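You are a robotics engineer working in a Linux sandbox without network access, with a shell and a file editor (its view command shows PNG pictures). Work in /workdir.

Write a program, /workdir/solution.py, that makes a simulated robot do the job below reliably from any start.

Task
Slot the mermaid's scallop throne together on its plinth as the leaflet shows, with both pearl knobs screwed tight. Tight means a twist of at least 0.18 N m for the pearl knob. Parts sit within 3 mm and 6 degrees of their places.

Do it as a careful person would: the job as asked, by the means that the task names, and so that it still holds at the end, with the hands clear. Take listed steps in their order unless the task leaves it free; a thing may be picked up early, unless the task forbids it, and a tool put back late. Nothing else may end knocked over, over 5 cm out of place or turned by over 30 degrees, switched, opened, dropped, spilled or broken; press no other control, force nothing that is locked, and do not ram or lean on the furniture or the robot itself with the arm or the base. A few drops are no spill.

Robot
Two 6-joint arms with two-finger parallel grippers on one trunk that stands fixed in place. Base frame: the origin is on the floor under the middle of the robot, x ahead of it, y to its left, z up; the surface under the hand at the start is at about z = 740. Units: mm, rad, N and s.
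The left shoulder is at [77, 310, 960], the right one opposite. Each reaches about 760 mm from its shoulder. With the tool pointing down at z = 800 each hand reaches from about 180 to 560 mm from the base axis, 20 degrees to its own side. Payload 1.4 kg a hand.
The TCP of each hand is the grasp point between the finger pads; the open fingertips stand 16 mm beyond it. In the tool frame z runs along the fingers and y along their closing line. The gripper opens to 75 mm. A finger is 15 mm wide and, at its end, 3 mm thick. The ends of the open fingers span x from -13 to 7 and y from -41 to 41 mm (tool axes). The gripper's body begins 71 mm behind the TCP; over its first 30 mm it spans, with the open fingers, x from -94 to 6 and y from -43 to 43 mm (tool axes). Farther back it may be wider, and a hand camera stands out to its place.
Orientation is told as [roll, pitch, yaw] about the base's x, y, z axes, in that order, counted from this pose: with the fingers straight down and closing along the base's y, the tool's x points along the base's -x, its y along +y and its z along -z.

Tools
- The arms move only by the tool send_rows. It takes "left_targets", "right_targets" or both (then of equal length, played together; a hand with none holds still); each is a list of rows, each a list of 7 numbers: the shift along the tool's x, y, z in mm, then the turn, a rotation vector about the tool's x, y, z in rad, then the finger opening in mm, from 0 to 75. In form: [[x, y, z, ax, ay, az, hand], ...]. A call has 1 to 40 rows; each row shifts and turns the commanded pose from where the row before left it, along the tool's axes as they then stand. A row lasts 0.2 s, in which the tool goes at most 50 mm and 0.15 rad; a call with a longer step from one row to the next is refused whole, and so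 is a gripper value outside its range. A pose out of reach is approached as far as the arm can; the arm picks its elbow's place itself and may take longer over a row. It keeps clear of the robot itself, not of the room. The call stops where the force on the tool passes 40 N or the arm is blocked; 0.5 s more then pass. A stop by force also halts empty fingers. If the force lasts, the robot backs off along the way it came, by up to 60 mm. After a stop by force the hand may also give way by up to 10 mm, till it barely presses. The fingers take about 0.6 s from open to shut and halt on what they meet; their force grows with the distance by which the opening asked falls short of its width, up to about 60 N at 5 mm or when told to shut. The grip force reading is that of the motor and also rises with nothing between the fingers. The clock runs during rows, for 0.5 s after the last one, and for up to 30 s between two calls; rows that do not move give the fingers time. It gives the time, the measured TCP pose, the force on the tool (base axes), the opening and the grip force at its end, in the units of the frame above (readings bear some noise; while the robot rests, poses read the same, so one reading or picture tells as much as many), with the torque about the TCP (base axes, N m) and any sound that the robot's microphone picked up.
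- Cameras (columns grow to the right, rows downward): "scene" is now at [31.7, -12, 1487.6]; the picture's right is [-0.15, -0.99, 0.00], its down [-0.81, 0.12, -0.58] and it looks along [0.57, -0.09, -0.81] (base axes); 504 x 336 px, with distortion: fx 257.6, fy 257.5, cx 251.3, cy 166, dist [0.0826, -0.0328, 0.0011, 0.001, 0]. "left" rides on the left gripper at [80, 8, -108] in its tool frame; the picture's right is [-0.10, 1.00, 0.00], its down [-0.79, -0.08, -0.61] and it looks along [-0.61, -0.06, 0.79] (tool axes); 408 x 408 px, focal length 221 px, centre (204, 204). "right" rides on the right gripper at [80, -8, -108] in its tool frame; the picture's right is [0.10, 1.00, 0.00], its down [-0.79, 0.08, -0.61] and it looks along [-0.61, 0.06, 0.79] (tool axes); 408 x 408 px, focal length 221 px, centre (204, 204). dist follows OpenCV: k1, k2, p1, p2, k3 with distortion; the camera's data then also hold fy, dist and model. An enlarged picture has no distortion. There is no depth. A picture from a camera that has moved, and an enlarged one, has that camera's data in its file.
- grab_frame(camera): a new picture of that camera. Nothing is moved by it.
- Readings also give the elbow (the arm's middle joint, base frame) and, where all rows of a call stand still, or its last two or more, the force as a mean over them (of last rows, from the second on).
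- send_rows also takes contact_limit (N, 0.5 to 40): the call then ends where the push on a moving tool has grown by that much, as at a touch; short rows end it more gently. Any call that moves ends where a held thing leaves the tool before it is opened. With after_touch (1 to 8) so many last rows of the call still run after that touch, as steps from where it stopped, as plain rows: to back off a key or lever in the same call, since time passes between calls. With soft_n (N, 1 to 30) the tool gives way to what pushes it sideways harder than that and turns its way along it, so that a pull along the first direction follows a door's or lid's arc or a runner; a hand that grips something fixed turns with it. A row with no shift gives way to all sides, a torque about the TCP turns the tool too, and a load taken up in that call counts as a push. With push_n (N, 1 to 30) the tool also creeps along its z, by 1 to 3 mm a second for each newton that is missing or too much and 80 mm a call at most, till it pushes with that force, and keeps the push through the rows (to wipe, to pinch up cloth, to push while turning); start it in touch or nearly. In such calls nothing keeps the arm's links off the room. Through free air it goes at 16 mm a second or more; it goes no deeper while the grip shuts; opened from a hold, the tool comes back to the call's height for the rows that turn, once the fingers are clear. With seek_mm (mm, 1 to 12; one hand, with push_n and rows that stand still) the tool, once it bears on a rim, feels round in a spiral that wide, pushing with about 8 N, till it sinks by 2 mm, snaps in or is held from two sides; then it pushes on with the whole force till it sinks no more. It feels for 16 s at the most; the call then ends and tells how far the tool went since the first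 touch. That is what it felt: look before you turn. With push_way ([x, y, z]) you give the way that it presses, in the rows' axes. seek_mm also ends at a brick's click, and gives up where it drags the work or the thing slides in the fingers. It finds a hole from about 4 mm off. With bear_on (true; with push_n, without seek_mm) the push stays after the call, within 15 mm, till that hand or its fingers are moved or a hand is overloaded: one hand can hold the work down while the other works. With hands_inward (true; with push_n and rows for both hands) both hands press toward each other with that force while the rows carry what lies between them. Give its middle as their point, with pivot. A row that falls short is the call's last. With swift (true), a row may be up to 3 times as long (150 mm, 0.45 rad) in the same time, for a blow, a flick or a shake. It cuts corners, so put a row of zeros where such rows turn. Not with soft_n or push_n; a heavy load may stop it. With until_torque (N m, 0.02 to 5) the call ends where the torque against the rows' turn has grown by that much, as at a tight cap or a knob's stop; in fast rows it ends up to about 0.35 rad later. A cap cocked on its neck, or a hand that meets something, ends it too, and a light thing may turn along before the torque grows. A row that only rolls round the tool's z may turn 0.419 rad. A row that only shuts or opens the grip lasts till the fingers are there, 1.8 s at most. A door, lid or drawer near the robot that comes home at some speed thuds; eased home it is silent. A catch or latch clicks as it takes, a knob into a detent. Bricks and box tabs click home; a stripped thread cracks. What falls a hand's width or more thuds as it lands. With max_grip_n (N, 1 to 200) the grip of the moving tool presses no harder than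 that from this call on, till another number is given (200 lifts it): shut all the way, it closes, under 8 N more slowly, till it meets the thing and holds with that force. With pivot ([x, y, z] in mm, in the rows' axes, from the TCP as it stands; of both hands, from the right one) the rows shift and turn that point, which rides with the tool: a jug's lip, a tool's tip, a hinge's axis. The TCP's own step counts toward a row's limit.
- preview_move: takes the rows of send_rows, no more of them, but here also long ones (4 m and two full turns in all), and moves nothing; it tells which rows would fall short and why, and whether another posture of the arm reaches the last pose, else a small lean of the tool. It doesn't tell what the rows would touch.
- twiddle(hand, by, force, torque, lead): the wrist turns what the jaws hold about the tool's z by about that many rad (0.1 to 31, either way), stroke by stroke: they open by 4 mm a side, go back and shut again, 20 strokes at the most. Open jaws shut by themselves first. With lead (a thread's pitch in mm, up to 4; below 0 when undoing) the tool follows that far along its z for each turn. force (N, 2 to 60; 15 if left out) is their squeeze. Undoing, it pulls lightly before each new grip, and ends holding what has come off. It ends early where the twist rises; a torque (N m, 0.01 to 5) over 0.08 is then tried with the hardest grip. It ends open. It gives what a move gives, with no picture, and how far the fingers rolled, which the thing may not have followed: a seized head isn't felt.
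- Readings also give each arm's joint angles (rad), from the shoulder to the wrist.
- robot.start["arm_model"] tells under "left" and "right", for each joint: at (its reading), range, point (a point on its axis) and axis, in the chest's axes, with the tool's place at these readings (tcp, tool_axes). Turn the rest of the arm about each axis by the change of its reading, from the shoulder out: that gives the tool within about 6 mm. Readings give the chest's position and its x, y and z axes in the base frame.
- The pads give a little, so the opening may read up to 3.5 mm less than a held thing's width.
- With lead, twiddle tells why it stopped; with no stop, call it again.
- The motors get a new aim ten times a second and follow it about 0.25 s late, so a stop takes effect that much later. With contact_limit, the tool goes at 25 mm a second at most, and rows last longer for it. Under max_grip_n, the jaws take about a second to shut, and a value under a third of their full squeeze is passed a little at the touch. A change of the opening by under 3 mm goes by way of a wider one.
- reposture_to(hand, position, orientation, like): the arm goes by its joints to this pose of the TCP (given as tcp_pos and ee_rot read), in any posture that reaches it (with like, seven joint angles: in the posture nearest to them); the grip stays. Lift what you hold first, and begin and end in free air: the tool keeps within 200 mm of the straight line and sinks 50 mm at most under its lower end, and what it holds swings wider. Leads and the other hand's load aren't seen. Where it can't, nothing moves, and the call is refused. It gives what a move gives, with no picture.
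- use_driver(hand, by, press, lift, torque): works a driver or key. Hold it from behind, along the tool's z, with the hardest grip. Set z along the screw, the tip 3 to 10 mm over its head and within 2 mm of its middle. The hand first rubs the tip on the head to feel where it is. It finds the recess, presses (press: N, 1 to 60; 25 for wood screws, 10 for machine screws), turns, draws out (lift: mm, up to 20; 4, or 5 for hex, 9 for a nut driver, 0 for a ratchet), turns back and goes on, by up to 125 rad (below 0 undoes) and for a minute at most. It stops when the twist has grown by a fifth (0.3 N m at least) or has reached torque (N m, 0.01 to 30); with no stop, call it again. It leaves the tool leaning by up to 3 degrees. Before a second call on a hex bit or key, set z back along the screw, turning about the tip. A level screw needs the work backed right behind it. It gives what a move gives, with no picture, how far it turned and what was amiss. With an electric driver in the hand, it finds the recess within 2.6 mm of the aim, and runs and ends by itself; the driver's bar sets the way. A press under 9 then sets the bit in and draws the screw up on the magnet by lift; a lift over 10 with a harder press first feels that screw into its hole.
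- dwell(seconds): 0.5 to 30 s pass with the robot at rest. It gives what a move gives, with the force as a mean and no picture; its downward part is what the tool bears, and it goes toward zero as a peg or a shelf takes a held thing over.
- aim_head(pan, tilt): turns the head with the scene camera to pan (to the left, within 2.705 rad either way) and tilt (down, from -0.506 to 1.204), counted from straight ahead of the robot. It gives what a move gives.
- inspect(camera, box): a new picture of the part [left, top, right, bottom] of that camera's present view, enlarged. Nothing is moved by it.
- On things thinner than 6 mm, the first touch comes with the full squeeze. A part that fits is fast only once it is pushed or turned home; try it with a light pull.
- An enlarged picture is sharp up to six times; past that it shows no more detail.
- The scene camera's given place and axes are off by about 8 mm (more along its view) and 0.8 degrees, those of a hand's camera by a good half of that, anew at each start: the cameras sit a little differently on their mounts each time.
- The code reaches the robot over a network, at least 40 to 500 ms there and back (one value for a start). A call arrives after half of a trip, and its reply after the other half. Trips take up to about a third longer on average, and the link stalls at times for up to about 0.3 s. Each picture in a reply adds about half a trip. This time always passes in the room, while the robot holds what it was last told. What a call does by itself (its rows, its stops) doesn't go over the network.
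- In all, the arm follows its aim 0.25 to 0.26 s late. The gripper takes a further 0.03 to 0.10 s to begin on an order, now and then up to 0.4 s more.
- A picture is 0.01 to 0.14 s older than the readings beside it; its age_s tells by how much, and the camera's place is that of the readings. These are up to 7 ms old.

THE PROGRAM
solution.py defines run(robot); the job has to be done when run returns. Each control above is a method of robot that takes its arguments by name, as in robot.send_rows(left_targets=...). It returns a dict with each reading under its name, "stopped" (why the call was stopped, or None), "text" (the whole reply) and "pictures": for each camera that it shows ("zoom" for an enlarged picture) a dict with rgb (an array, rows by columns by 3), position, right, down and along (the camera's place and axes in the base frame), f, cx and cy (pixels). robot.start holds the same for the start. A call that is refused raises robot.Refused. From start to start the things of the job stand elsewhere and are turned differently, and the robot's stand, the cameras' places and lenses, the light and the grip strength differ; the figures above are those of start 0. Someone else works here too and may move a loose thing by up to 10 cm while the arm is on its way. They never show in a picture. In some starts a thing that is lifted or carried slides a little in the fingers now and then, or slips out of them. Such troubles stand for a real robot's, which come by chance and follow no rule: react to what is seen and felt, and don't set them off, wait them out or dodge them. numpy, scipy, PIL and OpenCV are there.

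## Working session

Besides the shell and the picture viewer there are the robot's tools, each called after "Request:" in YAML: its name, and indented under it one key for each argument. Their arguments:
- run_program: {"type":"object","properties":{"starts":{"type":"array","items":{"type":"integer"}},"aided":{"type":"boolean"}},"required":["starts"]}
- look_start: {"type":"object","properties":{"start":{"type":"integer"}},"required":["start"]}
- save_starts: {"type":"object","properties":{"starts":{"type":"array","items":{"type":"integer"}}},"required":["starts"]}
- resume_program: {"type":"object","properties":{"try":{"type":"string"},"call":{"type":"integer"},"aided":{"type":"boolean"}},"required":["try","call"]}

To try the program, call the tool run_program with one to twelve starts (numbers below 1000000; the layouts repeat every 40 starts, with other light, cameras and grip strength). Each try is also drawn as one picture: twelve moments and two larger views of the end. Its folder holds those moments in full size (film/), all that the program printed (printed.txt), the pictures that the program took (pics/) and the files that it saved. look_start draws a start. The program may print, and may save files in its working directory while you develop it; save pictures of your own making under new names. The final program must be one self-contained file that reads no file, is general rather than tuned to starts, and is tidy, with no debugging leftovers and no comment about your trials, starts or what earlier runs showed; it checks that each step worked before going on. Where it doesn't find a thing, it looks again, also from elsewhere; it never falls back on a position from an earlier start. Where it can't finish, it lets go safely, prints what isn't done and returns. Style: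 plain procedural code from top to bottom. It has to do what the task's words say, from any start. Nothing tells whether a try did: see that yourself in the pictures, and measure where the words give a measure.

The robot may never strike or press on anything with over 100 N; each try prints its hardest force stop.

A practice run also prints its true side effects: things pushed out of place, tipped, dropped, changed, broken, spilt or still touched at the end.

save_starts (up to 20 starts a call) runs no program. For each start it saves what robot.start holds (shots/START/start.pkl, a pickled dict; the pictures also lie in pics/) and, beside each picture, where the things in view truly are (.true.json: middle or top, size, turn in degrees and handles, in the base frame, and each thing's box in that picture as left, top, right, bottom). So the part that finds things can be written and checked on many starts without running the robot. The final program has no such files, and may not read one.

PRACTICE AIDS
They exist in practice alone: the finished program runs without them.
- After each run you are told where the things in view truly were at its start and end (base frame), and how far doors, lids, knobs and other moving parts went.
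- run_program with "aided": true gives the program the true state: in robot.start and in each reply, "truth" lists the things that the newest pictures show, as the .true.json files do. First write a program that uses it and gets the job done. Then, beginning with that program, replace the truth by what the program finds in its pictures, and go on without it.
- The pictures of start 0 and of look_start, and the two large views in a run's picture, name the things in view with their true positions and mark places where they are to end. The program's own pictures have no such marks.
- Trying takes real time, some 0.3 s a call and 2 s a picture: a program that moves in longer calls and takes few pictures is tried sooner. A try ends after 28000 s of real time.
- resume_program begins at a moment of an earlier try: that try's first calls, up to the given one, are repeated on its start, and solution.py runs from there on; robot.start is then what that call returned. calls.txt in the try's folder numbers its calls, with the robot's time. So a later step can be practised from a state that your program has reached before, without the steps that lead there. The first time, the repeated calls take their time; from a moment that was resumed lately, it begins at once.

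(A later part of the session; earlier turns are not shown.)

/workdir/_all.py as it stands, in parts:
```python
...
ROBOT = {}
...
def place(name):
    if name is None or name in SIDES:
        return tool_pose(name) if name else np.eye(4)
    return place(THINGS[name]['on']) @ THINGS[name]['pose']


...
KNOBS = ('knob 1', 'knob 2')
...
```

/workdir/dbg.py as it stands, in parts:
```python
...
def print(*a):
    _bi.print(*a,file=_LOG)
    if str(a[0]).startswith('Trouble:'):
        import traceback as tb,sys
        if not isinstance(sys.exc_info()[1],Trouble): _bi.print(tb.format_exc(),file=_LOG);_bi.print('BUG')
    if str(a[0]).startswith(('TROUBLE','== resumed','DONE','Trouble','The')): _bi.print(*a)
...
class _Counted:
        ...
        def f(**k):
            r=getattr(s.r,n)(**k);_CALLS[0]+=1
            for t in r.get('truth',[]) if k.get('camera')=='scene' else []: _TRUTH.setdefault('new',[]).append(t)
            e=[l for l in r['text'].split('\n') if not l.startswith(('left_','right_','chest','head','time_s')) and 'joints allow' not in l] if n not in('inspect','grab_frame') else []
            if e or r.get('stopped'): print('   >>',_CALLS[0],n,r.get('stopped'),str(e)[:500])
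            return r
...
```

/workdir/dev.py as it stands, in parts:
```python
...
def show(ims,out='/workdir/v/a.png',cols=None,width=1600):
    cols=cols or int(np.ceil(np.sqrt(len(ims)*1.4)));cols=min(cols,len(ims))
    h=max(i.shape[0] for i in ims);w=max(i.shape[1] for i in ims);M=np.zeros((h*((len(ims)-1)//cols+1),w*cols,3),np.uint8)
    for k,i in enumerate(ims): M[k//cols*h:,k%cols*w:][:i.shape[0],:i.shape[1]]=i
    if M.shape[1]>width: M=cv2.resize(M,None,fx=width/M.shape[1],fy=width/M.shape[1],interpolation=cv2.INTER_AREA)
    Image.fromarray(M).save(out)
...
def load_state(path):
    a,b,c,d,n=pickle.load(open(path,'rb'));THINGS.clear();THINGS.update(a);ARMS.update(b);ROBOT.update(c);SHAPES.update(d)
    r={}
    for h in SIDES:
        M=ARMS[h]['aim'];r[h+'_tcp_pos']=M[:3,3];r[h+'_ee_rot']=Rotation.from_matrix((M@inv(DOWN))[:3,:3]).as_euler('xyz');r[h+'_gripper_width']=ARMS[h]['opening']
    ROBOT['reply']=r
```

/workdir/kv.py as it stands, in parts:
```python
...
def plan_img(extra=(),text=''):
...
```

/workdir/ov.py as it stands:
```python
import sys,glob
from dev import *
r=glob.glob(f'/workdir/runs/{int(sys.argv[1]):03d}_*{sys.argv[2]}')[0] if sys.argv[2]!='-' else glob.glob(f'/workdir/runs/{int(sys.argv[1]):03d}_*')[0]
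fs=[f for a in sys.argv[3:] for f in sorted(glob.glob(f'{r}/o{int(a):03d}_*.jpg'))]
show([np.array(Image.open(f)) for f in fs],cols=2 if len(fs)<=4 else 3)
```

```bash
cd /workdir && grep -vE "^     bring|^    spot" runs/039_start47/log.txt | cut -c1-180 | head -130
```

```text
    travel [2s #1] left [-0.3  2.4  2.  -0.2  0.3  0. ]
    travel [5s #2] right [ 0.5 -0.6  1.5  0.   0.3 -0.1]
    travel [18s #8] right [-0.1 -0.  -0.4 -0.3  0.3 -0.1]
    sight right True 0.31 share [92] sd [0.3 0.3 0.3 0.1 0.1 0.1] err [-1.   5.8 -3.9] [-2.8  0.4  2.6] 
    travel [22s #10] right [-0.2 -0.5  1.7 -0.2  0.2  0.1]
    travel [25s #11] left [-0.1  1.  -2.1  0.2 -0.3 -0.2]
    sight left False 0.92 share [82] sd [0.2 0.3 0.2 0.1 0.1 0. ] err [-6.1  9.4  3.1] [-1.  -2.3 -0.2] o1
    travel [28s #13] left [ 0.5  2.   1.3 -0.1  0.3 -0.1]
== state setup [28s #13] real 49
STEP 0 arrange
PLAN [374. -24.] -70.0 [-105.    0.] -98.84156143063392
TAKE [28s #13] knob 1 right tilt 25 reach [65.4]
    travel [54s #14] right [-2.3  0.4 -4.4 -0.3 -0.3  0. ]
    sight right True 0.36 share [83] sd [0.2 0.1 0.3 0.1 0.1 0.1] err [ 2.3  1.3 -8.6] [-3.9 -0.7  2.6] 
    remeasure knob 1 True share [76] sd  [-4.  -2.5  0.  -0.  -0.  -0. ] o2
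   at grip [58s #18] [ 0.7 -1.  -0.5  0.2 -0.3  0. ]
   taken [61s #20] width 25.8 lag [1.3 1.9 7.1] z 22.1
    travel [66s #21] right [-1.  -0.3 -1.5  0.2  0.4 -0.3]
    sight right True 0.54 share [86] sd [0.3 0.3 0.5 0.1 0.1 0. ] err [-1.1  9.2 -1.8] [-1.4  0.2  2.9] 
TAKE [74s #27] knob 2 right tilt 0 reach [88.3]
    travel [80s #28] right [-1.2 -0.5 -2.7 -0.  -0.4 -0.1]
    sight right True 0.38 share [87] sd [0.1 0.1 0.4 0.1 0.1 0. ] err [ 2.9  4.7 -4.2] [-2.9  0.1  3.2] 
    remeasure knob 2 False share [36] sd  [0. 0. 0. 0. 0. 0.] o3
  FAIL approach the knob 2 is not where it was share [36] sd [0.1 0.2 0.  0.  0.  0. ]
  FAIL take the knob 2 is not where it was share [36] sd [0.1 0.2 0.  0.  0.  0. ]
Trouble: the knob 2 is not where it was
LOOK [80s #30]
== state trouble30 [80s #30] real 157
    travel [92s #35] right [-0.6 -0.8  1.7 -0.  -0.  -0.2]
    travel [96s #39] left [ 0.6  1.4 -2.4  0.5 -0.1  0.1]
    sight left True 0.32 share [87] sd [0.3 0.2 0.2 0.  0.1 0. ] err [-6.6  5.8  1.1] [-1.7 -1.6  0.1] 
    travel [100s #41] left [-0.2  1.5  0.8 -0.1  0.1 -0.3]
PLAN [374. -24.] -70.0 [-105.    0.] -98.87690109589325
TAKE [100s #41] cushion right tilt 45 reach [40.8]
    travel [129s #42] right [-2.1  0.6 -1.9 -0.1 -0.   0.2]
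    sight right True 0.13 share [89] sd [0.1 0.1 0.1 0.1 0.1 0.1] err [-0.4  3.7 -7.8] [-4.5  0.8  2. ] 
    remeasure cushion True share [89] sd  [-0.3  0.  -0.1 -0.1 -0.3 -1.8] o4
   at grip [133s #47] [ 2.   0.1  0.5  0.1 -0.   0. ]
   taken [137s #49] width 52.8 lag [1.4 2.9 8.5] z 23.6
    travel [143s #50] right [-0.7  1.3 -1.9 -0.2  0.2 -0.1]
    sight right True 0.2 share [85] sd [0.2 0.1 0.2 0.1 0.1 0.1] err [-4.4 14.6  0.1] [-0.3  3.5  2.6] 
DRAG [152s #56] rib rack from [507.5 230.2] -99 to [396.9 230.2] -99
    travel [158s #57] right [ 0.7 -0.3  1.2  0.3 -0.1 -0.1]
    travel [164s #58] left [ 1.  -2.9 -0.3  0.3 -0.3 -0.4]
    sight left True 0.58 share [86] sd [0.2 0.1 0.2 0.1 0.1 0. ] err [-5.4  8.  -0. ] [-1.9 -1.7  0.4] 
    remeasure yellow 2 True share [84 90]  [ 0.3  0.  -0.  -0.2 -0.1 -0.3] o5
   at grip [170s #63] [-1.1 -0.4  0.6  0.3  0.1  0.3]
    travel [187s #71] left [ 0.   1.6  2.2 -0.2  0.3  0.3]
   dragged [187s #72] [402.  226.7] -101 o6
DRAG [187s #72] plinth from [451.  -81.1] -107 to [374. -24.] -70
    travel [194s #73] right [-1.7 -0.6 -2.  -0.2  0.3  0.2]
    sight right True 0.25 share [91] sd [0.2 0.1 0.2 0.1 0.1 0. ] err [-3.2  6.3 -4.5] [-2.1  0.6  3.1] 
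   at grip [201s #81] [ 0.4 -0.5  0.8  0.  -0.2 -0.1]
   >> 84 send_rows None ['heard: thud']
    travel [219s #89] right [ 0.6 -1.   0.5  0.2  0.   0.2]
   dragged [219s #90] [357.3 -23.2] -77 o7
DRAG [219s #90] plinth from [357.3 -23.2] -77 to [374. -24.] -70
    travel [226s #91] right [ 1.2  1.4 -0.5 -0.2 -0.2  0.5]
    sight right True 0.23 share [91] sd [0.2 0.1 0.2 0.1 0.1 0. ] err [ 1.4  7.  -2.7] [-2.4  0.5  2.9] 
   at grip [230s #96] [ 0.2 -0.3 -1.1  0.   0.1 -0.1]
    travel [246s #104] right [ 0.4 -1.1  1.7 -0.2  0.1 -0.2]
   dragged [246s #105] [378.  -23.8] -70 o8
== state 01 [246s #105] real 372
STEP 1 lay_ready cushion
== state 02 [246s #105] real 374
STEP 2 fit panel 1
TAKE [246s #105] panel 1 right tilt 0 reach [71.5]
    travel [253s #106] right [-0.7  0.8 -0.8 -0.  -0.3 -0.1]
    sight right True 0.17 share [69] sd [0.2 0.1 0.2 0.1 0.1 0. ] err [-1.1 15.3 -1. ] [-0.   1.6  3.2] 
    remeasure panel 1 True share [85 91]  [ 0.1 -0.2 -0.  -0.2 -0.1  0.1] o9
   at grip [258s #112] [ 0.1  0.2  0.7 -0.1  0.1  0. ]
     wiggled [-0.5  0.1 31.7 -0.6 -0.1  0.4]
   taken [265s #115] width 5.4 lag [-0.1  0.6  3.4] z 39.7
    travel [270s #116] right [ 1.  -3.7 -0.2 -0.1 -0.2  0.3]
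    sight right True 0.17 share [92] sd [0.1 0.2 0.2 0.1 0.1 0.1] err [ 0.3  4.9 -4.6] [-2.1 -0.2  3.1] 
    in_hand panel 1 [82. 92.] [-1.1 -0.1 -0.1  0.1 -0.3  0.1] o10
   gauged [270s #118] [ 1.6 -0.2 44.3] [-8.  -2.1 -0.8]
    sight right True 0.16 share [90] sd [0.1 0.1 0.2 0.1 0.1 0.1] err [ 0.8  3.3 -4.6] [-2.1 -0.1  3. ] 
    in_hand panel 1 [81. 91.] [-0.   0.   0.   0.1  0.1  0. ] o11
   gauged [273s #122] [ 5.1 -3.  21.2] [-7.9 -3.6 -0.4]
     wiggled [-0.   1.6 -0.9  0.3  0.2 -0.3]
    sight right True 0.13 share [92] sd [0.1 0.1 0.1 0.1 0.1 0. ] err [ 1.2  3.3 -3.3] [-2.4  0.2  3.1] 
    in_hand panel 1 [73.  0.] [ 0.1 -0.  -0.1  0.  -0.1 -0.1] o12
   gauged [288s #131] [-0.6  0.7 -0.1] [ 0.2  0.3 -0.2]
    sight right True 0.17 share [91] sd [0.1 0.1 0.2 0.1 0.1 0. ] err [ 1.   4.  -4.9] [-2.4  0.1  3. ] 
    remeasure panel 1 True share [91 85]  [-0.4  0.3 -0.1 -0.   0.1 -0.1] o13
PLACED [293s #136] panel 1 [-0.4  0.3 -0.1] [-0.   0.1 -0.1] 
== state 03 [293s #136] real 444
STEP 3 fit panel 2
TAKE [293s #136] panel 2 right tilt 0 reach [66.7]
    travel [301s #137] right [-0.4 -1.8  4.4  0.6  0.2 -0.2]
    sight right True 0.16 share [79] sd [0.2 0.1 0.2 0.1 0.1 0. ] err [-4.9 18.2 -2.6] [0.2 1.5 3.3] 
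    remeasure panel 2 True share [52 23]  [-2.8 -0.2 -0.   1.1 -1.6 -0. ] o14
  FAIL approach the fingers do not get round the panel 2 share [52 23] sd [0.4 0.2 0.2 0.2 0.3 0.1]
  FAIL take the fingers do not get round the panel 2 share [52 23] sd [0.4 0.2 0.2 0.2 0.3 0.1]
Trouble: the fingers do not get round the panel 2
LOOK [308s #146]
== state trouble146 [308s #146] real 462
    travel [320s #151] right [ 0.8 -2.4  1.3 -0.1 -0.1  0.3]
    travel [325s #155] left [-0.2 -0.9 -3.1  0.6 -0.1  0. ]
    sight left True 0.21 share [75] sd [0.2 0.1 0.1 0.  0.1 0. ] err [-6.3  6.1  1.4] [-1.6 -1.5  0.1] 
    travel [329s #157] left [ 0.3  1.5  2.8 -0.2  0.2 -0.3]
    travel [332s #158] right [ 0.9 -1.9 -0.7 -0.5 -0.   0.4]
    sight right True 0.21 share [90] sd [0.2 0.2 0.1 0.  0.1 0. ] err [-2.9  6.2 -2.8] [-2.4  1.   2.8] 
    travel [336s #160] right [ 2.8 -2.   2.9 -0.   0.1  0.3]
    travel [339s #161] left [ 2.2  0.9 -0.3  0.2  0.2  0.2]
    sight left True 0.25 share [69] sd [0.2 0.2 0.2 0.1 0.1 0. ] err [-4.9  8.3  1.7] [-1.2 -2.1  0.1] 
    travel [343s #163] left [-2.2  0.1  0.3 -0.4 -0.1 -0.1]
    travel [347s #164] right [ 1.5 -2.2 -0.5 -0.3 -0.3  0.1]
    sight right True 0.3 share [88] sd [0.3 0.3 0.2 0.1 0.1 0. ] err [-3.1  7.4 -2.8] [-2.2  1.2  2.7] 
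    travel [351s #166] right [ 1.8 -2.6  1.1 -0.1  0.1  0.1]
    travel [354s #167] right [ 1.2  0.5  0.6 -0.4 -0.5 -0. ]
    sight right True 0.3 share [87] sd [0.3 0.2 0.2 0.1 0.1 0. ] err [-4.6 12.4 -2.1] [-0.6  1.7  2.7] 
    travel [357s #169] right [ 3.4 -1.9  3.9 -0.2  0.3  0.3]
    travel [360s #170] left [-0.  -0.8 -2.   0.4 -0.2  0.3]
    sight left True 0.31 share [74] sd [0.3 0.3 0.3 0.1 0.1 0. ] err [-5.8 10.5  1.9] [-0.7 -2.9  0.1] 
    travel [362s #172] left [-0.6  1.2  2.6 -0.3 -0.  -0. ]
Trouble: the knob 2 is not found
LOOK [362s #172]
== state trouble172 [362s #172] real 527
    travel [368s #178] left [ 0.1  0.5 -3.5  0.6 -0.2  0.1]
    sight left True 0.21 share [75] sd [0.2 0.1 0.1 0.  0.1 0. ] err [-6.5  5.9  1.4] [-1.6 -1.5  0.1] 
    travel [372s #180] left [ 0.8  1.4  0.6 -0.1  0.1  0.1]
    travel [375s #181] right [ 1.9 -2.6  0.6 -0.5 -0.1  0. ]
    sight right True 0.21 share [90] sd [0.2 0.2 0.1 0.  0.1 0. ] err [-3.1  6.8 -3.6] [-2.3  1.2  2.9] 
    travel [379s #183] right [ 2.3 -2.2  1.2 -0.1  0.2  0.4]
    travel [382s #184] left [ 0.4  0.1 -2.4  0.3 -0.3  0.3]
    sight left True 0.25 share [68] sd [0.2 0.3 0.2 0.1 0.1 0. ] err [-5.3  8.8  1.2] [-1.2 -1.9  0.2] 
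    travel [386s #186] left [-1.3  0.8  0.9 -0.6  0.2 -0.1]
    travel [390s #187] right [ 2.4 -1.5 -1.3 -0.4  0.2  0.1]
```

View /workdir/runs/039_start47/film.png

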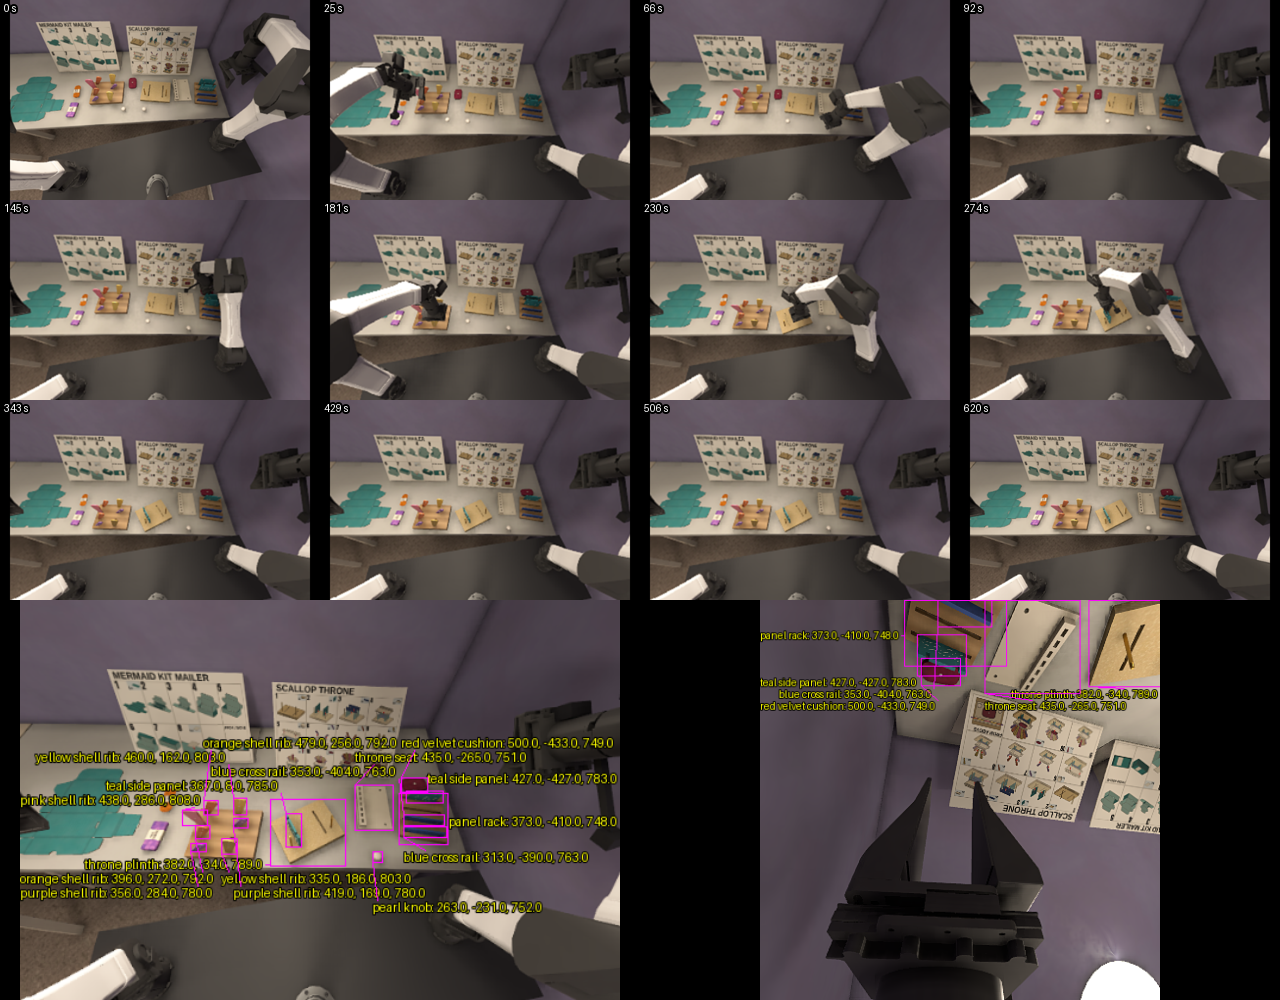

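```bash
cd /workdir && cat k1.txt k2.txt | grep -v "pushed" | cut -c1-160 | head -80
```

```text
== 0 OK plinth [408. -23.] -85 drags 3 sim 1031 real 62
     [6] merit seat -4 right 20
== 1 OK plinth [373.  -4.] -76 drags 3 sim 995 real 149
== 2 OK plinth [ 402. -124.] -92 drags 9 sim 1149 real 150
     [22] near left hand -9.5 ['pink 1']
== 3 OK plinth [295.   0.] -35 drags 4 sim 1056 real 108
== 4 OK plinth [385. -11.] -77 drags 3 sim 1015 real 103
     [6] merit seat 7 right 10
== 5 OK plinth [ 382. -113.] -89 drags 6 sim 1143 real 142
     [17] near left hand -0.5 ['yellow 1']
== 6 OK plinth [ 349. -104.] -83 drags 4 sim 1055 real 118
== 7 OK plinth [360.   2.] -70 drags 4 sim 1079 real 120
== 8 OK plinth [ 356. -218.] -72 drags 6 sim 1028 real 86
== 9 OK plinth [395.   6.] -68 drags 5 sim 1037 real 60
== 20 OK plinth [295.  37.] -94 drags 1 sim 987 real 101
== 21 OK plinth [ 354. -107.] -82 drags 3 sim 1002 real 77
     [18] merit orange 1 1 right 30
== 22 OK plinth [ 371. -124.] -93 drags 6 sim 1074 real 75
== 24 OK plinth [361. -19.] -73 drags 4 sim 1057 real 124
== 25 OK plinth [306. -30.] -74 drags 1 sim 957 real 137
== 27 OK plinth [ 389. -100.] -88 drags 7 sim 1139 real 118
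== 28 OK plinth [371.   9.] -69 drags 5 sim 1032 real 73
== 29 OK plinth [ 288. -146.] -81 drags 5 sim 1083 real 117
== 30 FAILED at 22 fit ('pink 1',) plinth [ 411. -112.] -94 drags 17 sim 1074 real 102
     [4] near right limb 0.4 ['wall']
     [18] merit orange 1 3 right 50
     [22] Trouble: no hand can draw the rib rack 
== 10 OK plinth [300.   4.] -56 drags 1 sim 959 real 77
== 11 OK plinth [362.   3.] -62 drags 4 sim 1001 real 138
== 12 OK plinth [384.   4.] -72 drags 3 sim 1001 real 142
== 13 OK plinth [395.  -3.] -67 drags 5 sim 1060 real 98
== 14 FAILED at 23 fit ('cushion',) plinth [ 406. -109.] -82 drags 5 sim 1033 real 126
     [23] Trouble: no hand can fit the cushion 
== 15 OK plinth [404. -45.] -78 drags 7 sim 1076 real 72
== 16 OK plinth [347. -14.] -68 drags 1 sim 949 real 101
== 17 OK plinth [299.  -1.] -61 drags 1 sim 957 real 113
== 18 OK plinth [ 326. -144.] -86 drags 6 sim 1091 real 101
== 19 OK plinth [387. -12.] -74 drags 3 sim 1018 real 79
== 31 OK plinth [312.   3.] -57 drags 1 sim 925 real 95
== 32 OK plinth [316.   7.] -98 drags 1 sim 974 real 107
== 34 OK plinth [358.  26.] -57 drags 4 sim 1029 real 101
== 35 FAILED at 22 fit ('pink 1',) plinth [ 406. -127.] -87 drags 16 sim 1002 real 57
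     [22] near left hand -9.3 ['pink 1']
     [22] Trouble: the left arm has no clear way 
== 36 OK plinth [342.  26.] -66 drags 3 sim 1017 real 145
== 37 OK plinth [331. -82.] -76 drags 7 sim 1100 real 113
== 38 OK plinth [373. -52.] -73 drags 8 sim 1115 real 89
== 39 OK plinth [390.  17.] -73 drags 3 sim 1026 real 88
     [23] near right limb -4.5 ['wall']
     [23] near right limb -4.7 ['wall']
```

```bash
cd /workdir && ls runs/039_start47 | grep -E "chart|state" | head -12 | tr '\n' ' '; cat > t38.py <<'EOF'
from kv import *
ims=[]
for t in ('setup','trouble30','01'):
    load_state(f'runs/039_start47/state_{t}.pkl');print(t,[(n,place(n)[:2,3].round()) for n in (*KNOBS,'cushion','plinth')],[e[:2,3] for e in ROBOT['empty spots']])
import glob
cs=sorted(glob.glob('runs/039_start47/chart*.jpg'),key=lambda f:int(f.split('chart')[1][:-4]))[:2]
ims=[np.array(Image.open(f)) for f in cs]+[np.array(Image.open('runs/039_start47/o003_0.jpg').resize((440,440)))]+[cv2.resize(plan_img(text='01'),(820,440))]
show(ims,cols=2)
EOF
python3 t38.py | cut -c1-300 | head
```

```text
chart154.jpg chart154.pkl chart177.jpg chart177.pkl chart200.jpg chart200.pkl chart223.jpg chart223.pkl chart246.jpg chart246.pkl chart269.jpg chart269.pkl setup [('knob 1', array([371., 143.])), ('knob 2', array([342.,  18.])), ('cushion', array([552.,  64.])), ('plinth', array([451., -81.]))] []
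trouble30 [('knob 1', array([ 258., -222.])), ('knob 2', array([342.,  18.])), ('cushion', array([552.,  64.])), ('plinth', array([451., -81.]))] [array([341.65,  18.35])]
01 [('knob 1', array([730., 434.])), ('knob 2', array([ 260., -219.])), ('cushion', array([ 497., -422.])), ('plinth', array([378., -24.]))] [array([341.65,  18.35])]
```

View /workdir/v/a.png

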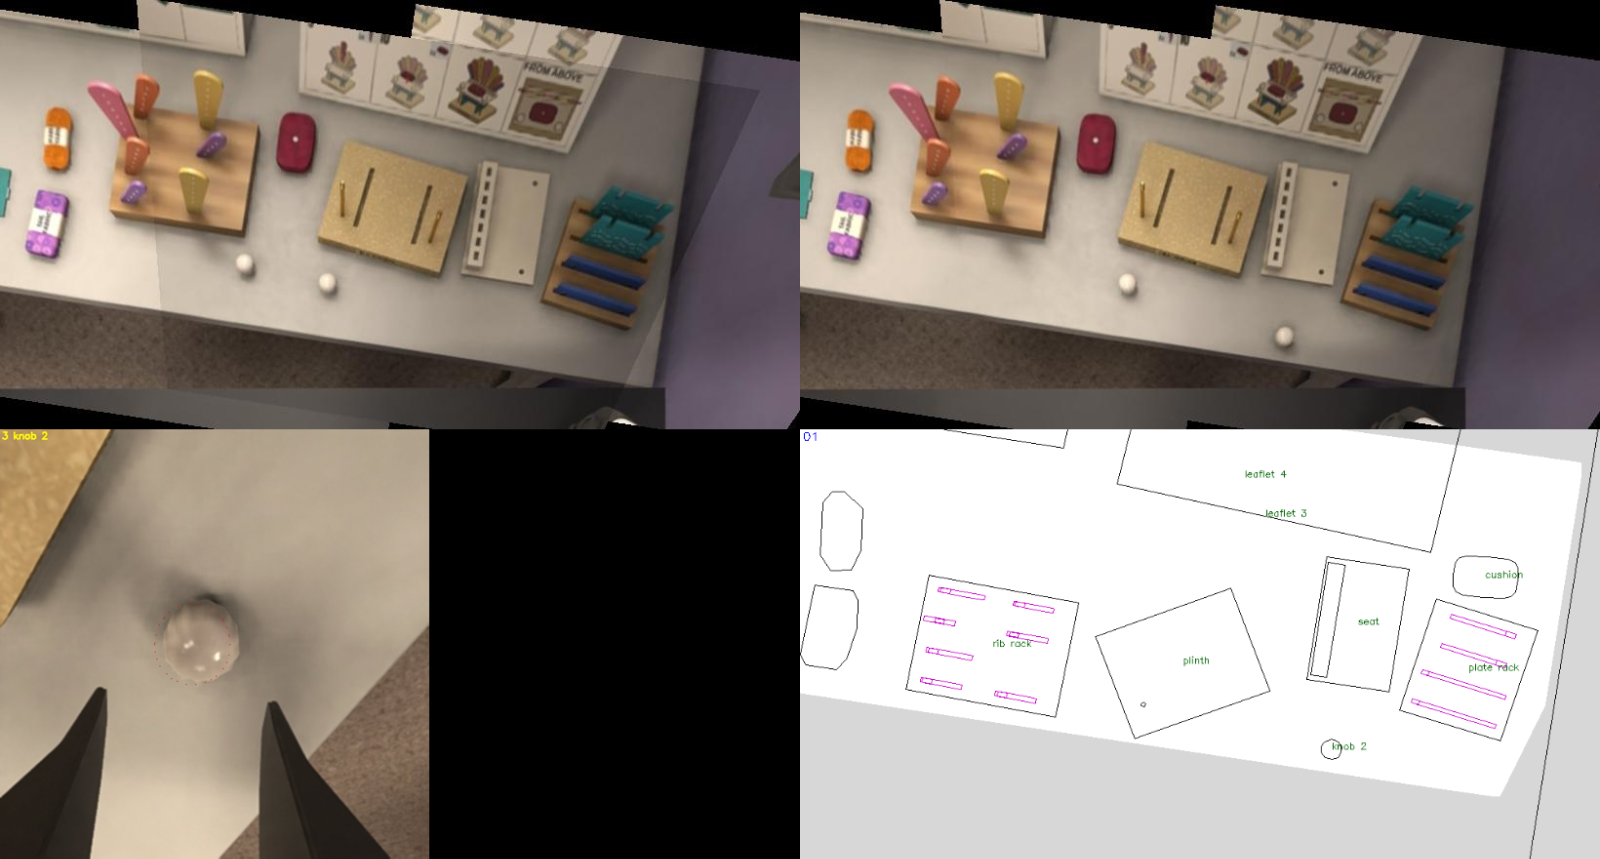

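```bash
cd /workdir && for r in 033 034 035 036 037 039; do grep -H "remeasure knob" runs/${r}_*/log.txt | grep "sd " | sed -E 's/runs\/([0-9]+_start[0-9]+).*remeasure knob . (True|False) share \[ ?([0-9]+)\].*(o[0-9]+)/\3 \2 \1 \4/' ; done | sort -n | awk '{printf "%s; ", $0} NR==32{exit}'; echo; grep -h "remeasure knob" runs/03[3-9]_*/log.txt | grep -c "sd "; python3 ov.py 039 start47 9 14 >/dev/null; ls runs/039_start47/pics | wc -l
```

```text
8 False 035_start59 o3; 10 False 036_start46 o42; 11 False 039_start41 o2; 12 False 037_start46 o2; 15 False 036_start42 o1; 17 False 037_start57 o37; 35 False 036_start46 o2; 36 False 039_start47 o3; 38 False 036_start46 o40; 39 False 036_start46 o38; 42 True 036_start46 o1; 44 True 033_start46 o36; 44 True 034_start49 o58; 45 True 033_start43 o1; 46 True 033_start46 o1; 46 True 036_start48 o1; 47 True 036_start48 o2; 48 True 035_start48 o2; 49 True 035_start42 o1; 49 True 036_start46 o36; 49 True 036_start46 o37; 50 True 037_start48 o1; 51 True 033_start43 o36; 51 True 034_start48 o2; 51 True 034_start49 o4; 51 True 034_start49 o55; 52 True 033_start46 o33; 52 True 034_start59 o68; 53 True 033_start42 o46; 53 True 033_start43 o39; 53 True 034_start49 o3; 54 True 033_start42 o39; 
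89
210
```

View /workdir/v/a.png

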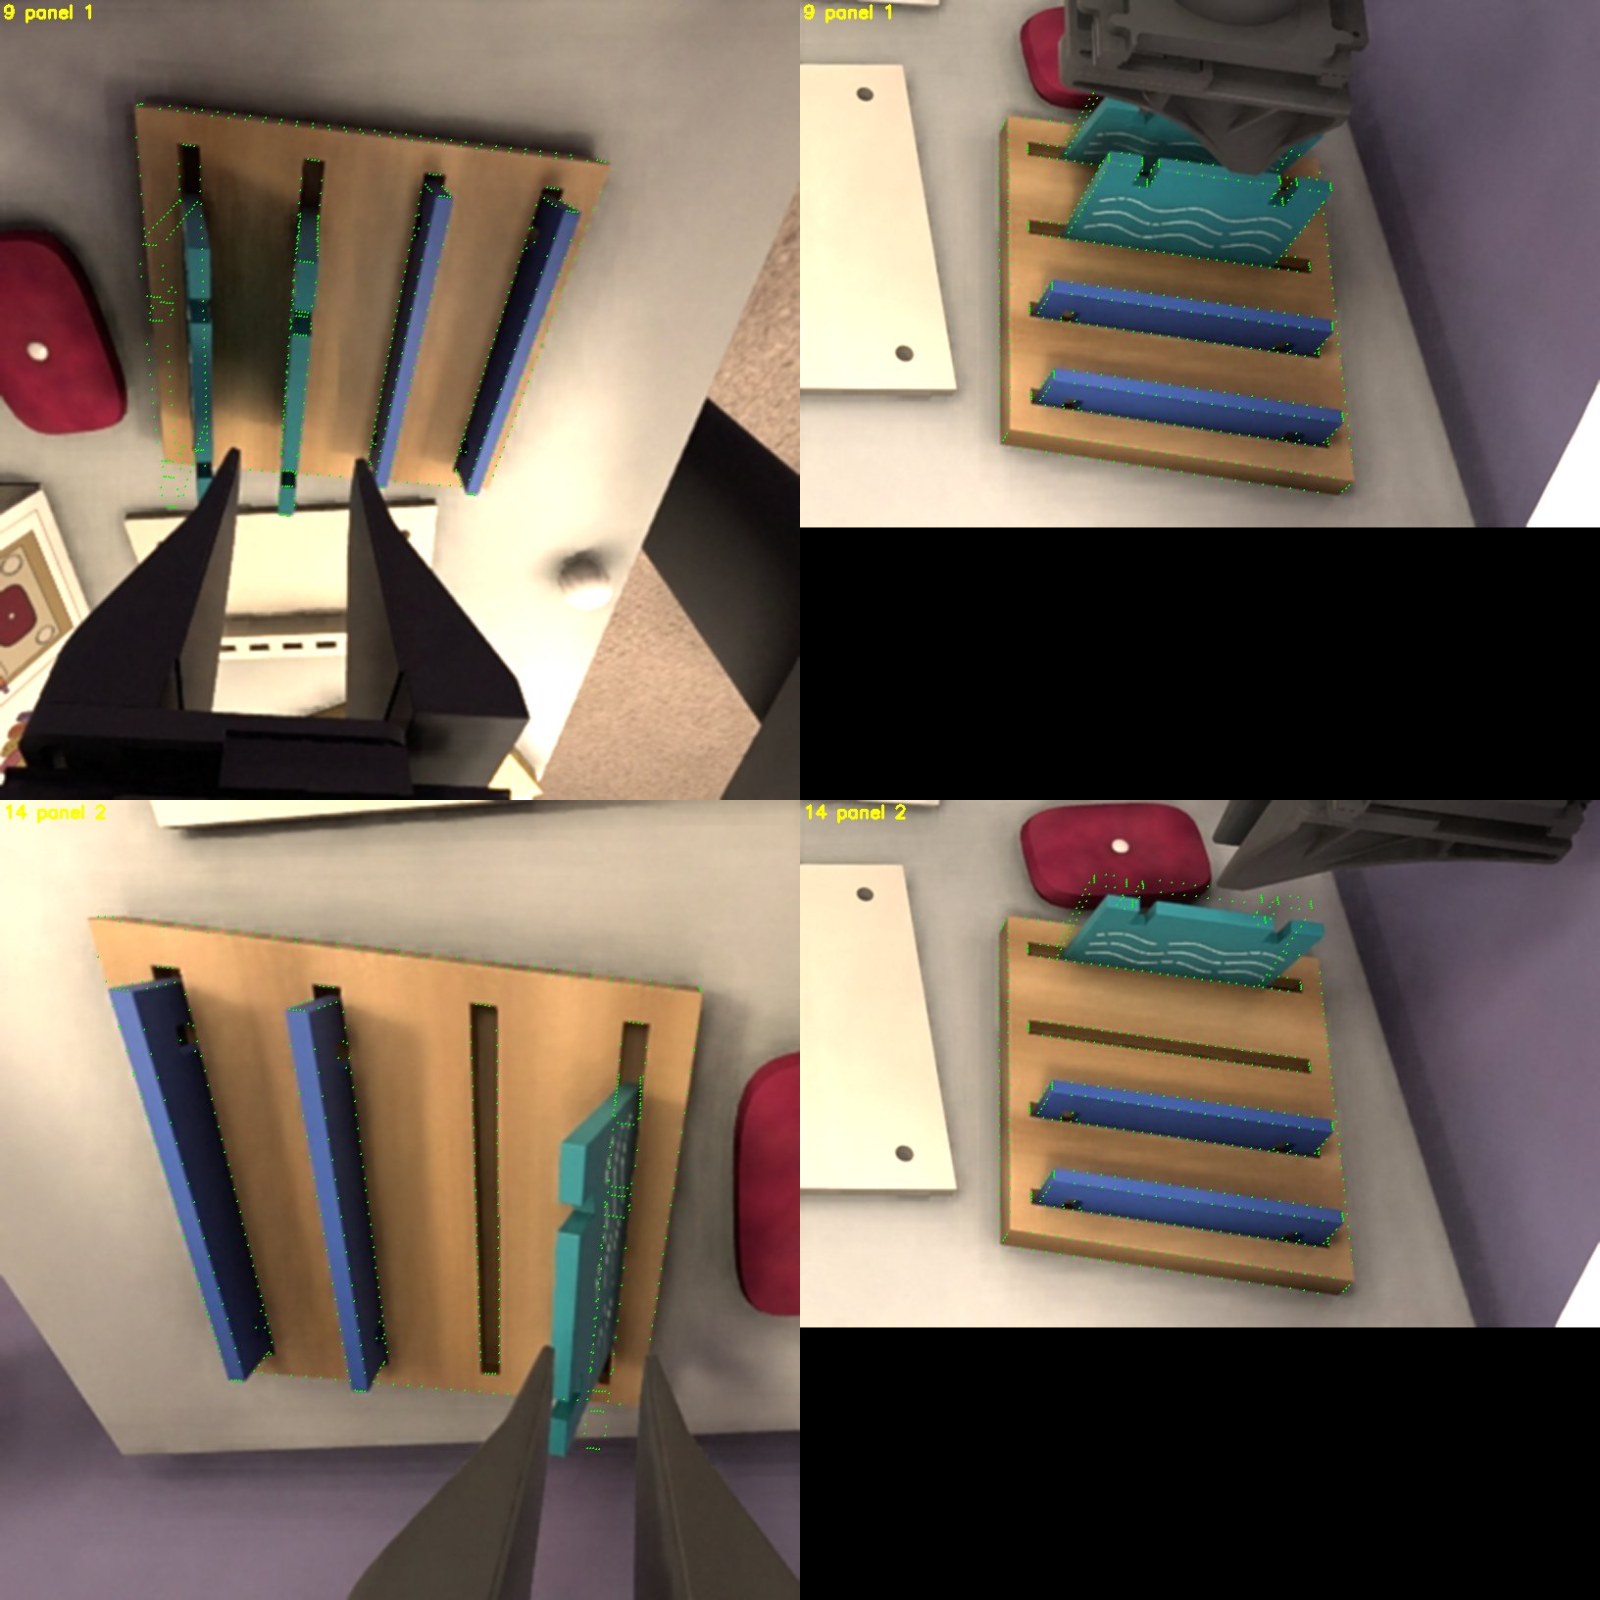

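```bash
cd /workdir && awk '/STEP .* fit orange 2/{f=1} /STEP .* fit yellow 1/{f=0} f' runs/039_start45/log.txt | grep -vE "^    spot|travel" | cut -c1-170 | head -90
```

```text
STEP 19 fit orange 2
TAKE [1177s #674] orange 2 left tilt 20 reach [101.9]
    sight left True 0.38 share [59] sd [0.1 0.2 0.2 0.1 0.1 0.1] err [15.8  6.3 -3. ] [-0.3  2.   1.6] 
    remeasure orange 2 True share [84 95]  [-0.2  0.2 -0.   0.4  0.2  0.3] o65
   at grip [1192s #683] [ 1.   1.   1.6 -0.1 -0.1  0.1]
     bring 685 F [0. 0. 0.] want [0. 0. 0.] miss [-0.8  0.1  2.3] ang [ 0.2  0.4 -0. ] lag [-0.1  0.1 -0.2]
     wiggled [-1.3  1.2 36.1  0.2 -0.2  0.4]
   taken [1199s #686] width 5.2 lag [-1.9  0.1  1.7] z 58.3
    sight left True 0.23 share [77] sd [0.2 0.1 0.2 0.  0.1 0. ] err [21.3 10.1 -7. ] [1.7 2.3 1.5] 
    in_hand orange 2 [66. 96.] [-0.3  0.  -1.2  0.1 -0.1 -0.1] o66
   gauged [1208s #689] [ 5.4 -2.  51.5] [-7.7 -5.   0.1]
     bring 690 F [0. 0. 0.] want [ 2.7 -0.8 34.7] miss [ 0.   1.2 -4.7] ang [-7.6 -5.3 -0.5] lag [-0.2 -1.8  3.5]
     bring 691 F [0. 0. 0.] want [ 2.7 -0.8 25.7] miss [-1.1  0.3  0.6] ang [-7.9 -4.9 -0.5] lag [-0.2 -0.8  2.9]
    sight left True 0.21 share [76] sd [0.1 0.1 0.2 0.  0.1 0. ] err [20.6 10.2 -6.8] [1.8 2.3 1.5] 
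    in_hand orange 2 [69. 96.] [-0.1  0.1 -0.1  0.  -0.  -0.2] o67
   gauged [1212s #693] [ 1.7 -0.1 26.2] [-7.8 -4.9 -0.4]
     bring 694 F [0. 0. 0.] want [ 2.7 -0.8 21.7] miss [-0.5 -0.3 -0.6] ang [-8.2 -5.1 -0.4] lag [-0.3 -0.2  3.4]
     bring 695 F [0. 0. 0.] want [ 2.7 -0.8 20.2] miss [ 0.4 -0.9  0. ] ang [-8.  -5.1 -0.4] lag [-1.2 -0.5  3.3]
     bring 696 F [-0. -0. -2.] want [-1.9 -0.   0. ] miss [2.1 2.9 0.7] ang [-7.8 -5.  -0.4] lag [-4.   1.8 -6.8]
     bring 697 F [ 0.   2.5 -2. ] want [-1.9  3.4 -1. ] miss [0.9 4.7 1.4] ang [-7.1 -4.7 -0.3] lag [-24.    2.  -12.8]
     bring 698 F [-2.   1.2 -2. ] want [-6.4  3.4 -4. ] miss [-2.2  3.7  4.2] ang [-7.4 -4.  -0.6] lag [-10.9 -13.4  -7.7]
     bring 699 F [-1.  1. -3.] want [-6.4  3.4 -7. ] miss [-1.5  2.7  7.1] ang [-0.   0.8 -0.3] lag [-12.6  -1.4 -16.1]
     bring 700 F [0. 0. 0.] want [-1.7  3.  16. ] miss [ 1.2 -1.7  0.7] ang [-0.2  0.8 -0.1] lag [-2.4 -1.9  2.6]
     bring 702 F [0. 0. 0.] want [ 2.7 -0.8 34.7] miss [ 1.6  3.3 -4.4] ang [-7.2 -5.2 -0.6] lag [-1.  -1.3  2.6]
     bring 703 F [0. 0. 0.] want [ 2.7 -0.8 25.7] miss [-0.4  0.4  0.6] ang [-7.8 -4.7 -0.5] lag [-0.9 -1.3  2.2]
    sight left True 0.21 share [75] sd [0.1 0.1 0.2 0.  0.1 0. ] err [20.3  9.6 -7.4] [1.8 2.3 1.4] 
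    in_hand orange 2 [72. 95.] [ 0.   0.  -0.1 -0.1 -0.  -0.1] o68
   gauged [1228s #705] [ 1.8 -0.1 25.7] [-7.9 -4.6 -0.3]
     bring 706 F [0. 0. 0.] want [ 2.7 -0.8 21.7] miss [-0.1  0.6  1.7] ang [-8.1 -5.1 -0.4] lag [-0.2 -0.9  0.4]
     bring 707 F [0. 0. 0.] want [ 2.7 -0.8 20.2] miss [ 0.3 -0.1 -1.7] ang [-8.1 -5.  -0.3] lag [-0.1 -1.3  2.1]
     bring 708 F [-0. -0. -2.] want [-1.9 -0.   0. ] miss [ 1.5  2.9 -0.6] ang [-7.6 -5.4 -0.2] lag [-3.1  2.3 -6.9]
     bring 709 F [ 0.   2.5 -2. ] want [-1.9  3.4 -1. ] miss [0.5 5.4 0.2] ang [-7.  -5.1 -0.4] lag [-22.4   2.2 -12.9]
     bring 710 F [0. 0. 0.] want [ 3.2  7.8 15.9] miss [-0.3 -3.9  1.9] ang [-7.7 -4.8  0. ] lag [-2.8 -1.7  0.4]
     bring 712 F [0. 0. 0.] want [ 2.7 -0.8 34.7] miss [-0.3  1.5 -0.5] ang [-8.  -4.7 -0.3] lag [-1.3 -1.1 -0.6]
     bring 713 F [0. 0. 0.] want [ 2.7 -0.8 25.7] miss [-0.2  0.1  2.2] ang [-7.8 -5.1 -0.8] lag [-1.7 -0.7 -2.9]
    sight left True 0.22 share [75] sd [0.1 0.1 0.2 0.  0.1 0. ] err [19.5  8.6 -7.1] [1.9 2.3 1.3] 
    in_hand orange 2 [71. 95.] [ 0.1  0.  -0.1  0.  -0.   0.1] o69
   gauged [1240s #715] [ 1.8  0.3 28.3] [-7.8 -5.2 -0.9]
     bring 716 F [0. 0. 0.] want [ 2.7 -0.8 21.7] miss [ 0.   0.8 -2.5] ang [-7.6 -5.4 -0.5] lag [-1.5 -0.2 -0.6]
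     bring 717 F [0. 0. 0.] want [ 2.7 -0.8 20.2] miss [ 1.   1.  -2.2] ang [-7.6 -5.2 -0.3] lag [-0.9 -0.8  1.5]
     bring 718 F [-0. -0. -2.] want [-1.9 -0.   0. ] miss [0.3 1.8 0.6] ang [-7.9 -4.7 -0.4] lag [-4.8  2.8 -8.3]
     bring 719 F [ 0.   2.5 -2. ] want [-1.9  3.4 -1. ] miss [-1.7  5.6  1.8] ang [-7.2 -4.3 -0.3] lag [-22.7   3.8 -14.8]
     bring 720 F [0. 0. 0.] want [ 1.1  8.1 17.4] miss [ 0.5 -2.4  0.7] ang [-7.8 -4.1 -0.1] lag [-2.3 -1.8  1. ]
     bring 722 F [0. 0. 0.] want [ 2.7 -0.8 34.7] miss [-2.4  2.2  2.5] ang [-7.8 -4.4 -0.2] lag [-1.3  0.2 -2. ]
     bring 723 F [0. 0. 0.] want [ 2.7 -0.8 25.7] miss [-0.4  0.8  0.3] ang [-8.  -5.2 -0.4] lag [-0.5  0.9 -2.4]
    sight left True 0.22 share [73] sd [0.1 0.1 0.2 0.  0.1 0. ] err [20.7  9.5 -7.3] [1.8 2.3 1.1] 
    in_hand orange 2 [72. 97.] [ 0.   0.1  0.  -0.  -0.1 -0.2] o70
   gauged [1252s #725] [ 2.7 -1.3 25.9] [-8.  -4.9 -0.4]
     bring 726 F [0. 0. 0.] want [ 2.7 -0.8 21.7] miss [ 2.7  0.9 -4. ] ang [-7.7 -5.4 -0.6] lag [-0.  -1.1  1.4]
     bring 727 F [0. 0. 0.] want [ 2.7 -0.8 20.2] miss [ 1.2 -1.5 -1.9] ang [-8.  -5.1 -0.2] lag [-1.3 -2.4  3.3]
     bring 728 F [-0. -0. -2.] want [-1.9 -0.   0. ] miss [1.6 1.9 0.5] ang [-7.5 -5.4 -0.4] lag [-5.6  0.9 -6.9]
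     bring 729 F [ 0.   2.5 -2. ] want [-1.9  3.4 -1. ] miss [0.5 4.9 0.8] ang [-6.9 -5.2 -0.5] lag [-24.3   1.3 -12.4]
     bring 730 F [-2.   1.2 -2. ] want [-6.4  3.4 -4. ] miss [-2.9  3.3  3.5] ang [-7.5 -4.5 -0.7] lag [-11.3 -14.   -7.3]
     bring 731 F [-1.  1. -3.] want [-6.4  3.4 -7. ] miss [-1.7  2.5  6.1] ang [ 0.1  0.3 -0.2] lag [-13.1  -2.5 -15.5]
     bring 732 F [0. 0. 0.] want [-2.   2.9 15.1] miss [-0.6 -1.2  2.7] ang [-0.2  0.3 -0.1] lag [-2.1 -2.   0.5]
     bring 734 F [0. 0. 0.] want [ 2.7 -0.8 34.7] miss [-0.3  3.  -6.1] ang [-7.  -5.4 -0.9] lag [-1.5 -0.3  2.6]
     bring 735 F [0. 0. 0.] want [ 2.7 -0.8 25.7] miss [0.5 0.5 0.3] ang [-8.  -5.  -0.4] lag [-0.9 -0.8  2.3]
    sight left True 0.21 share [74] sd [0.1 0.1 0.2 0.  0.1 0. ] err [20.9  9.6 -7.5] [1.7 2.3 1.3] 
    in_hand orange 2 [65. 92.] [ 0.5  0.   0.3  0.1  0.1 -0.1] o71
   gauged [1268s #737] [ 3.9 -0.6 25.2] [-7.9 -5.1 -0.1]
     bring 738 F [0. 0. 0.] want [ 2.7 -0.8 21.7] miss [-0.1 -1.1  1.6] ang [-8.  -4.9 -0.2] lag [-1.8 -1.   0.8]
     bring 739 F [0. 0. 0.] want [ 2.7 -0.8 20.2] miss [ 0.7 -0.2 -3. ] ang [-7.9 -5.1 -0.2] lag [-2.  -1.6  3.9]
     bring 740 F [-0. -0. -2.] want [-1.9 -0.   0. ] miss [ 2.1  2.3 -0. ] ang [-7.7 -5.5 -0.4] lag [-5.6  1.5 -5.8]
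     bring 741 F [ 0.   2.5 -2. ] want [-1.9  3.4 -1. ] miss [0.7 4.3 0.9] ang [-7.4 -5.  -0.3] lag [-24.7   1.6 -11.8]
     bring 742 F [-2.   1.2 -2. ] want [-6.4  3.4 -4. ] miss [-14.2  12.4   4.5] ang [-6.7 -3.1 -1.5] lag [-5.8 -3.2 -7.2]
     bring 743 F [0. 0. 0.] want [-15.5  14.5  17.1] miss [-0.2 -0.6  3.5] ang [-6.8 -3.1 -1.5] lag [-2.4 -1.5  0.3]
     bring 745 F [0. 0. 0.] want [ 2.7 -0.8 34.7] miss [ 0.2  3.2 -5.5] ang [-7.7 -5.4 -0.3] lag [-0.7  0.6  4.7]
     bring 746 F [0. 0. 0.] want [ 2.7 -0.8 25.7] miss [-0.1 -0.9  2.4] ang [-8.2 -4.9 -0.1] lag [-1.2  0.4  2.4]
    sight left True 0.21 share [76] sd [0.1 0.1 0.2 0.  0.1 0. ] err [19.4  9.  -7.6] [1.9 2.4 1.2] 
    in_hand orange 2 [74. 95.] [-0.9 -0.  -0.  -0.1 -0.  -0.1] o72
   gauged [1282s #748] [ 1.5  0.1 28.3] [-8.2 -5.  -0.1]
     bring 749 F [0. 0. 0.] want [ 2.7 -0.8 21.7] miss [ 0.4 -0.5  1.1] ang [-8.1 -5.2 -0.6] lag [-1.7  0.1  1.2]
     bring 750 F [0. 0. 0.] want [ 2.7 -0.8 20.2] miss [-0.3 -0.8  2.8] ang [-8.  -4.9 -0.5] lag [-2.5  0.2 -1.7]
     bring 751 F [-0. -0. -2.] want [-1.9  0.   0. ] miss [ 1.4  0.7 -0.4] ang [-7.8 -5.  -0.2] lag [ -7.6   3.1 -10.6]
     bring 752 F [ 0.   2.5 -2. ] want [-1.9  3.4 -1. ] miss [-1.3  5.7  0.9] ang [-7.  -4.6 -0.4] lag [-24.5   4.9 -17. ]
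     bring 753 F [0. 0. 0.] want [ 1.5  8.1 16.6] miss [ 1.7 -2.7 -0. ] ang [-7.4 -4.7 -0.2] lag [-4.5 -1.6 -1.7]
Trouble: the orange 2 does not go in
LOOK [1292s #754]
== state trouble754 [1292s #754] real 1795
    sight left True 0.23 share [76] sd [0.2 0.1 0.2 0.  0.1 0. ] err [20.7  9.8 -7.9] [1.8 2.4 1.5] 
    in_hand orange 2 [70. 98.] [ 0.4 -0.  -0.3  0.1  0.1  0. ] o73
   gauged [1310s #765] [ 5.3 -2.4 45.5] [-7.2 -5.   0. ]
     bring 766 F [0. 0. 0.] want [ 2.7 -0.8 34.7] miss [-0.5 -1.4  0.2] ang [-8.3 -5.  -0.4] lag [-2.5 -1.3  3. ]
     bring 767 F [0. 0. 0.] want [ 2.7 -0.8 25.7] miss [-1.  -0.5 -1.8] ang [-8.1 -5.  -0.6] lag [-3.1 -0.3  4.8]
    sight left True 0.21 share [74] sd [0.1 0.1 0.2 0.  0.1 0. ] err [21.  10.5 -7.6] [1.8 2.4 1.4] 
    in_hand orange 2 [71. 96.] [ 0.1  0.1  0.   0.1 -0.1  0. ] o74
   gauged [1313s #769] [ 2.2 -1.7 23.7] [-8.1 -4.9 -0.7]
     bring 770 F [0. 0. 0.] want [ 2.7 -0.8 21.7] miss [-0.  -0.1  1.2] ang [-8.1 -4.9 -0.6] lag [-3.2 -0.5  3.6]
     bring 771 F [0. 0. 0.] want [ 2.7 -0.8 20.2] miss [ 0.4 -0.5  2.2] ang [-8.2 -5.1 -0.2] lag [-3.3 -0.8  1.3]
     bring 772 F [-0. -0. -2.] want [-1.9  0.   0. ] miss [ 2.7  3.1 -0.3] ang [-7.5 -5.3 -0.2] lag [-6.2  1.3 -7.9]
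```

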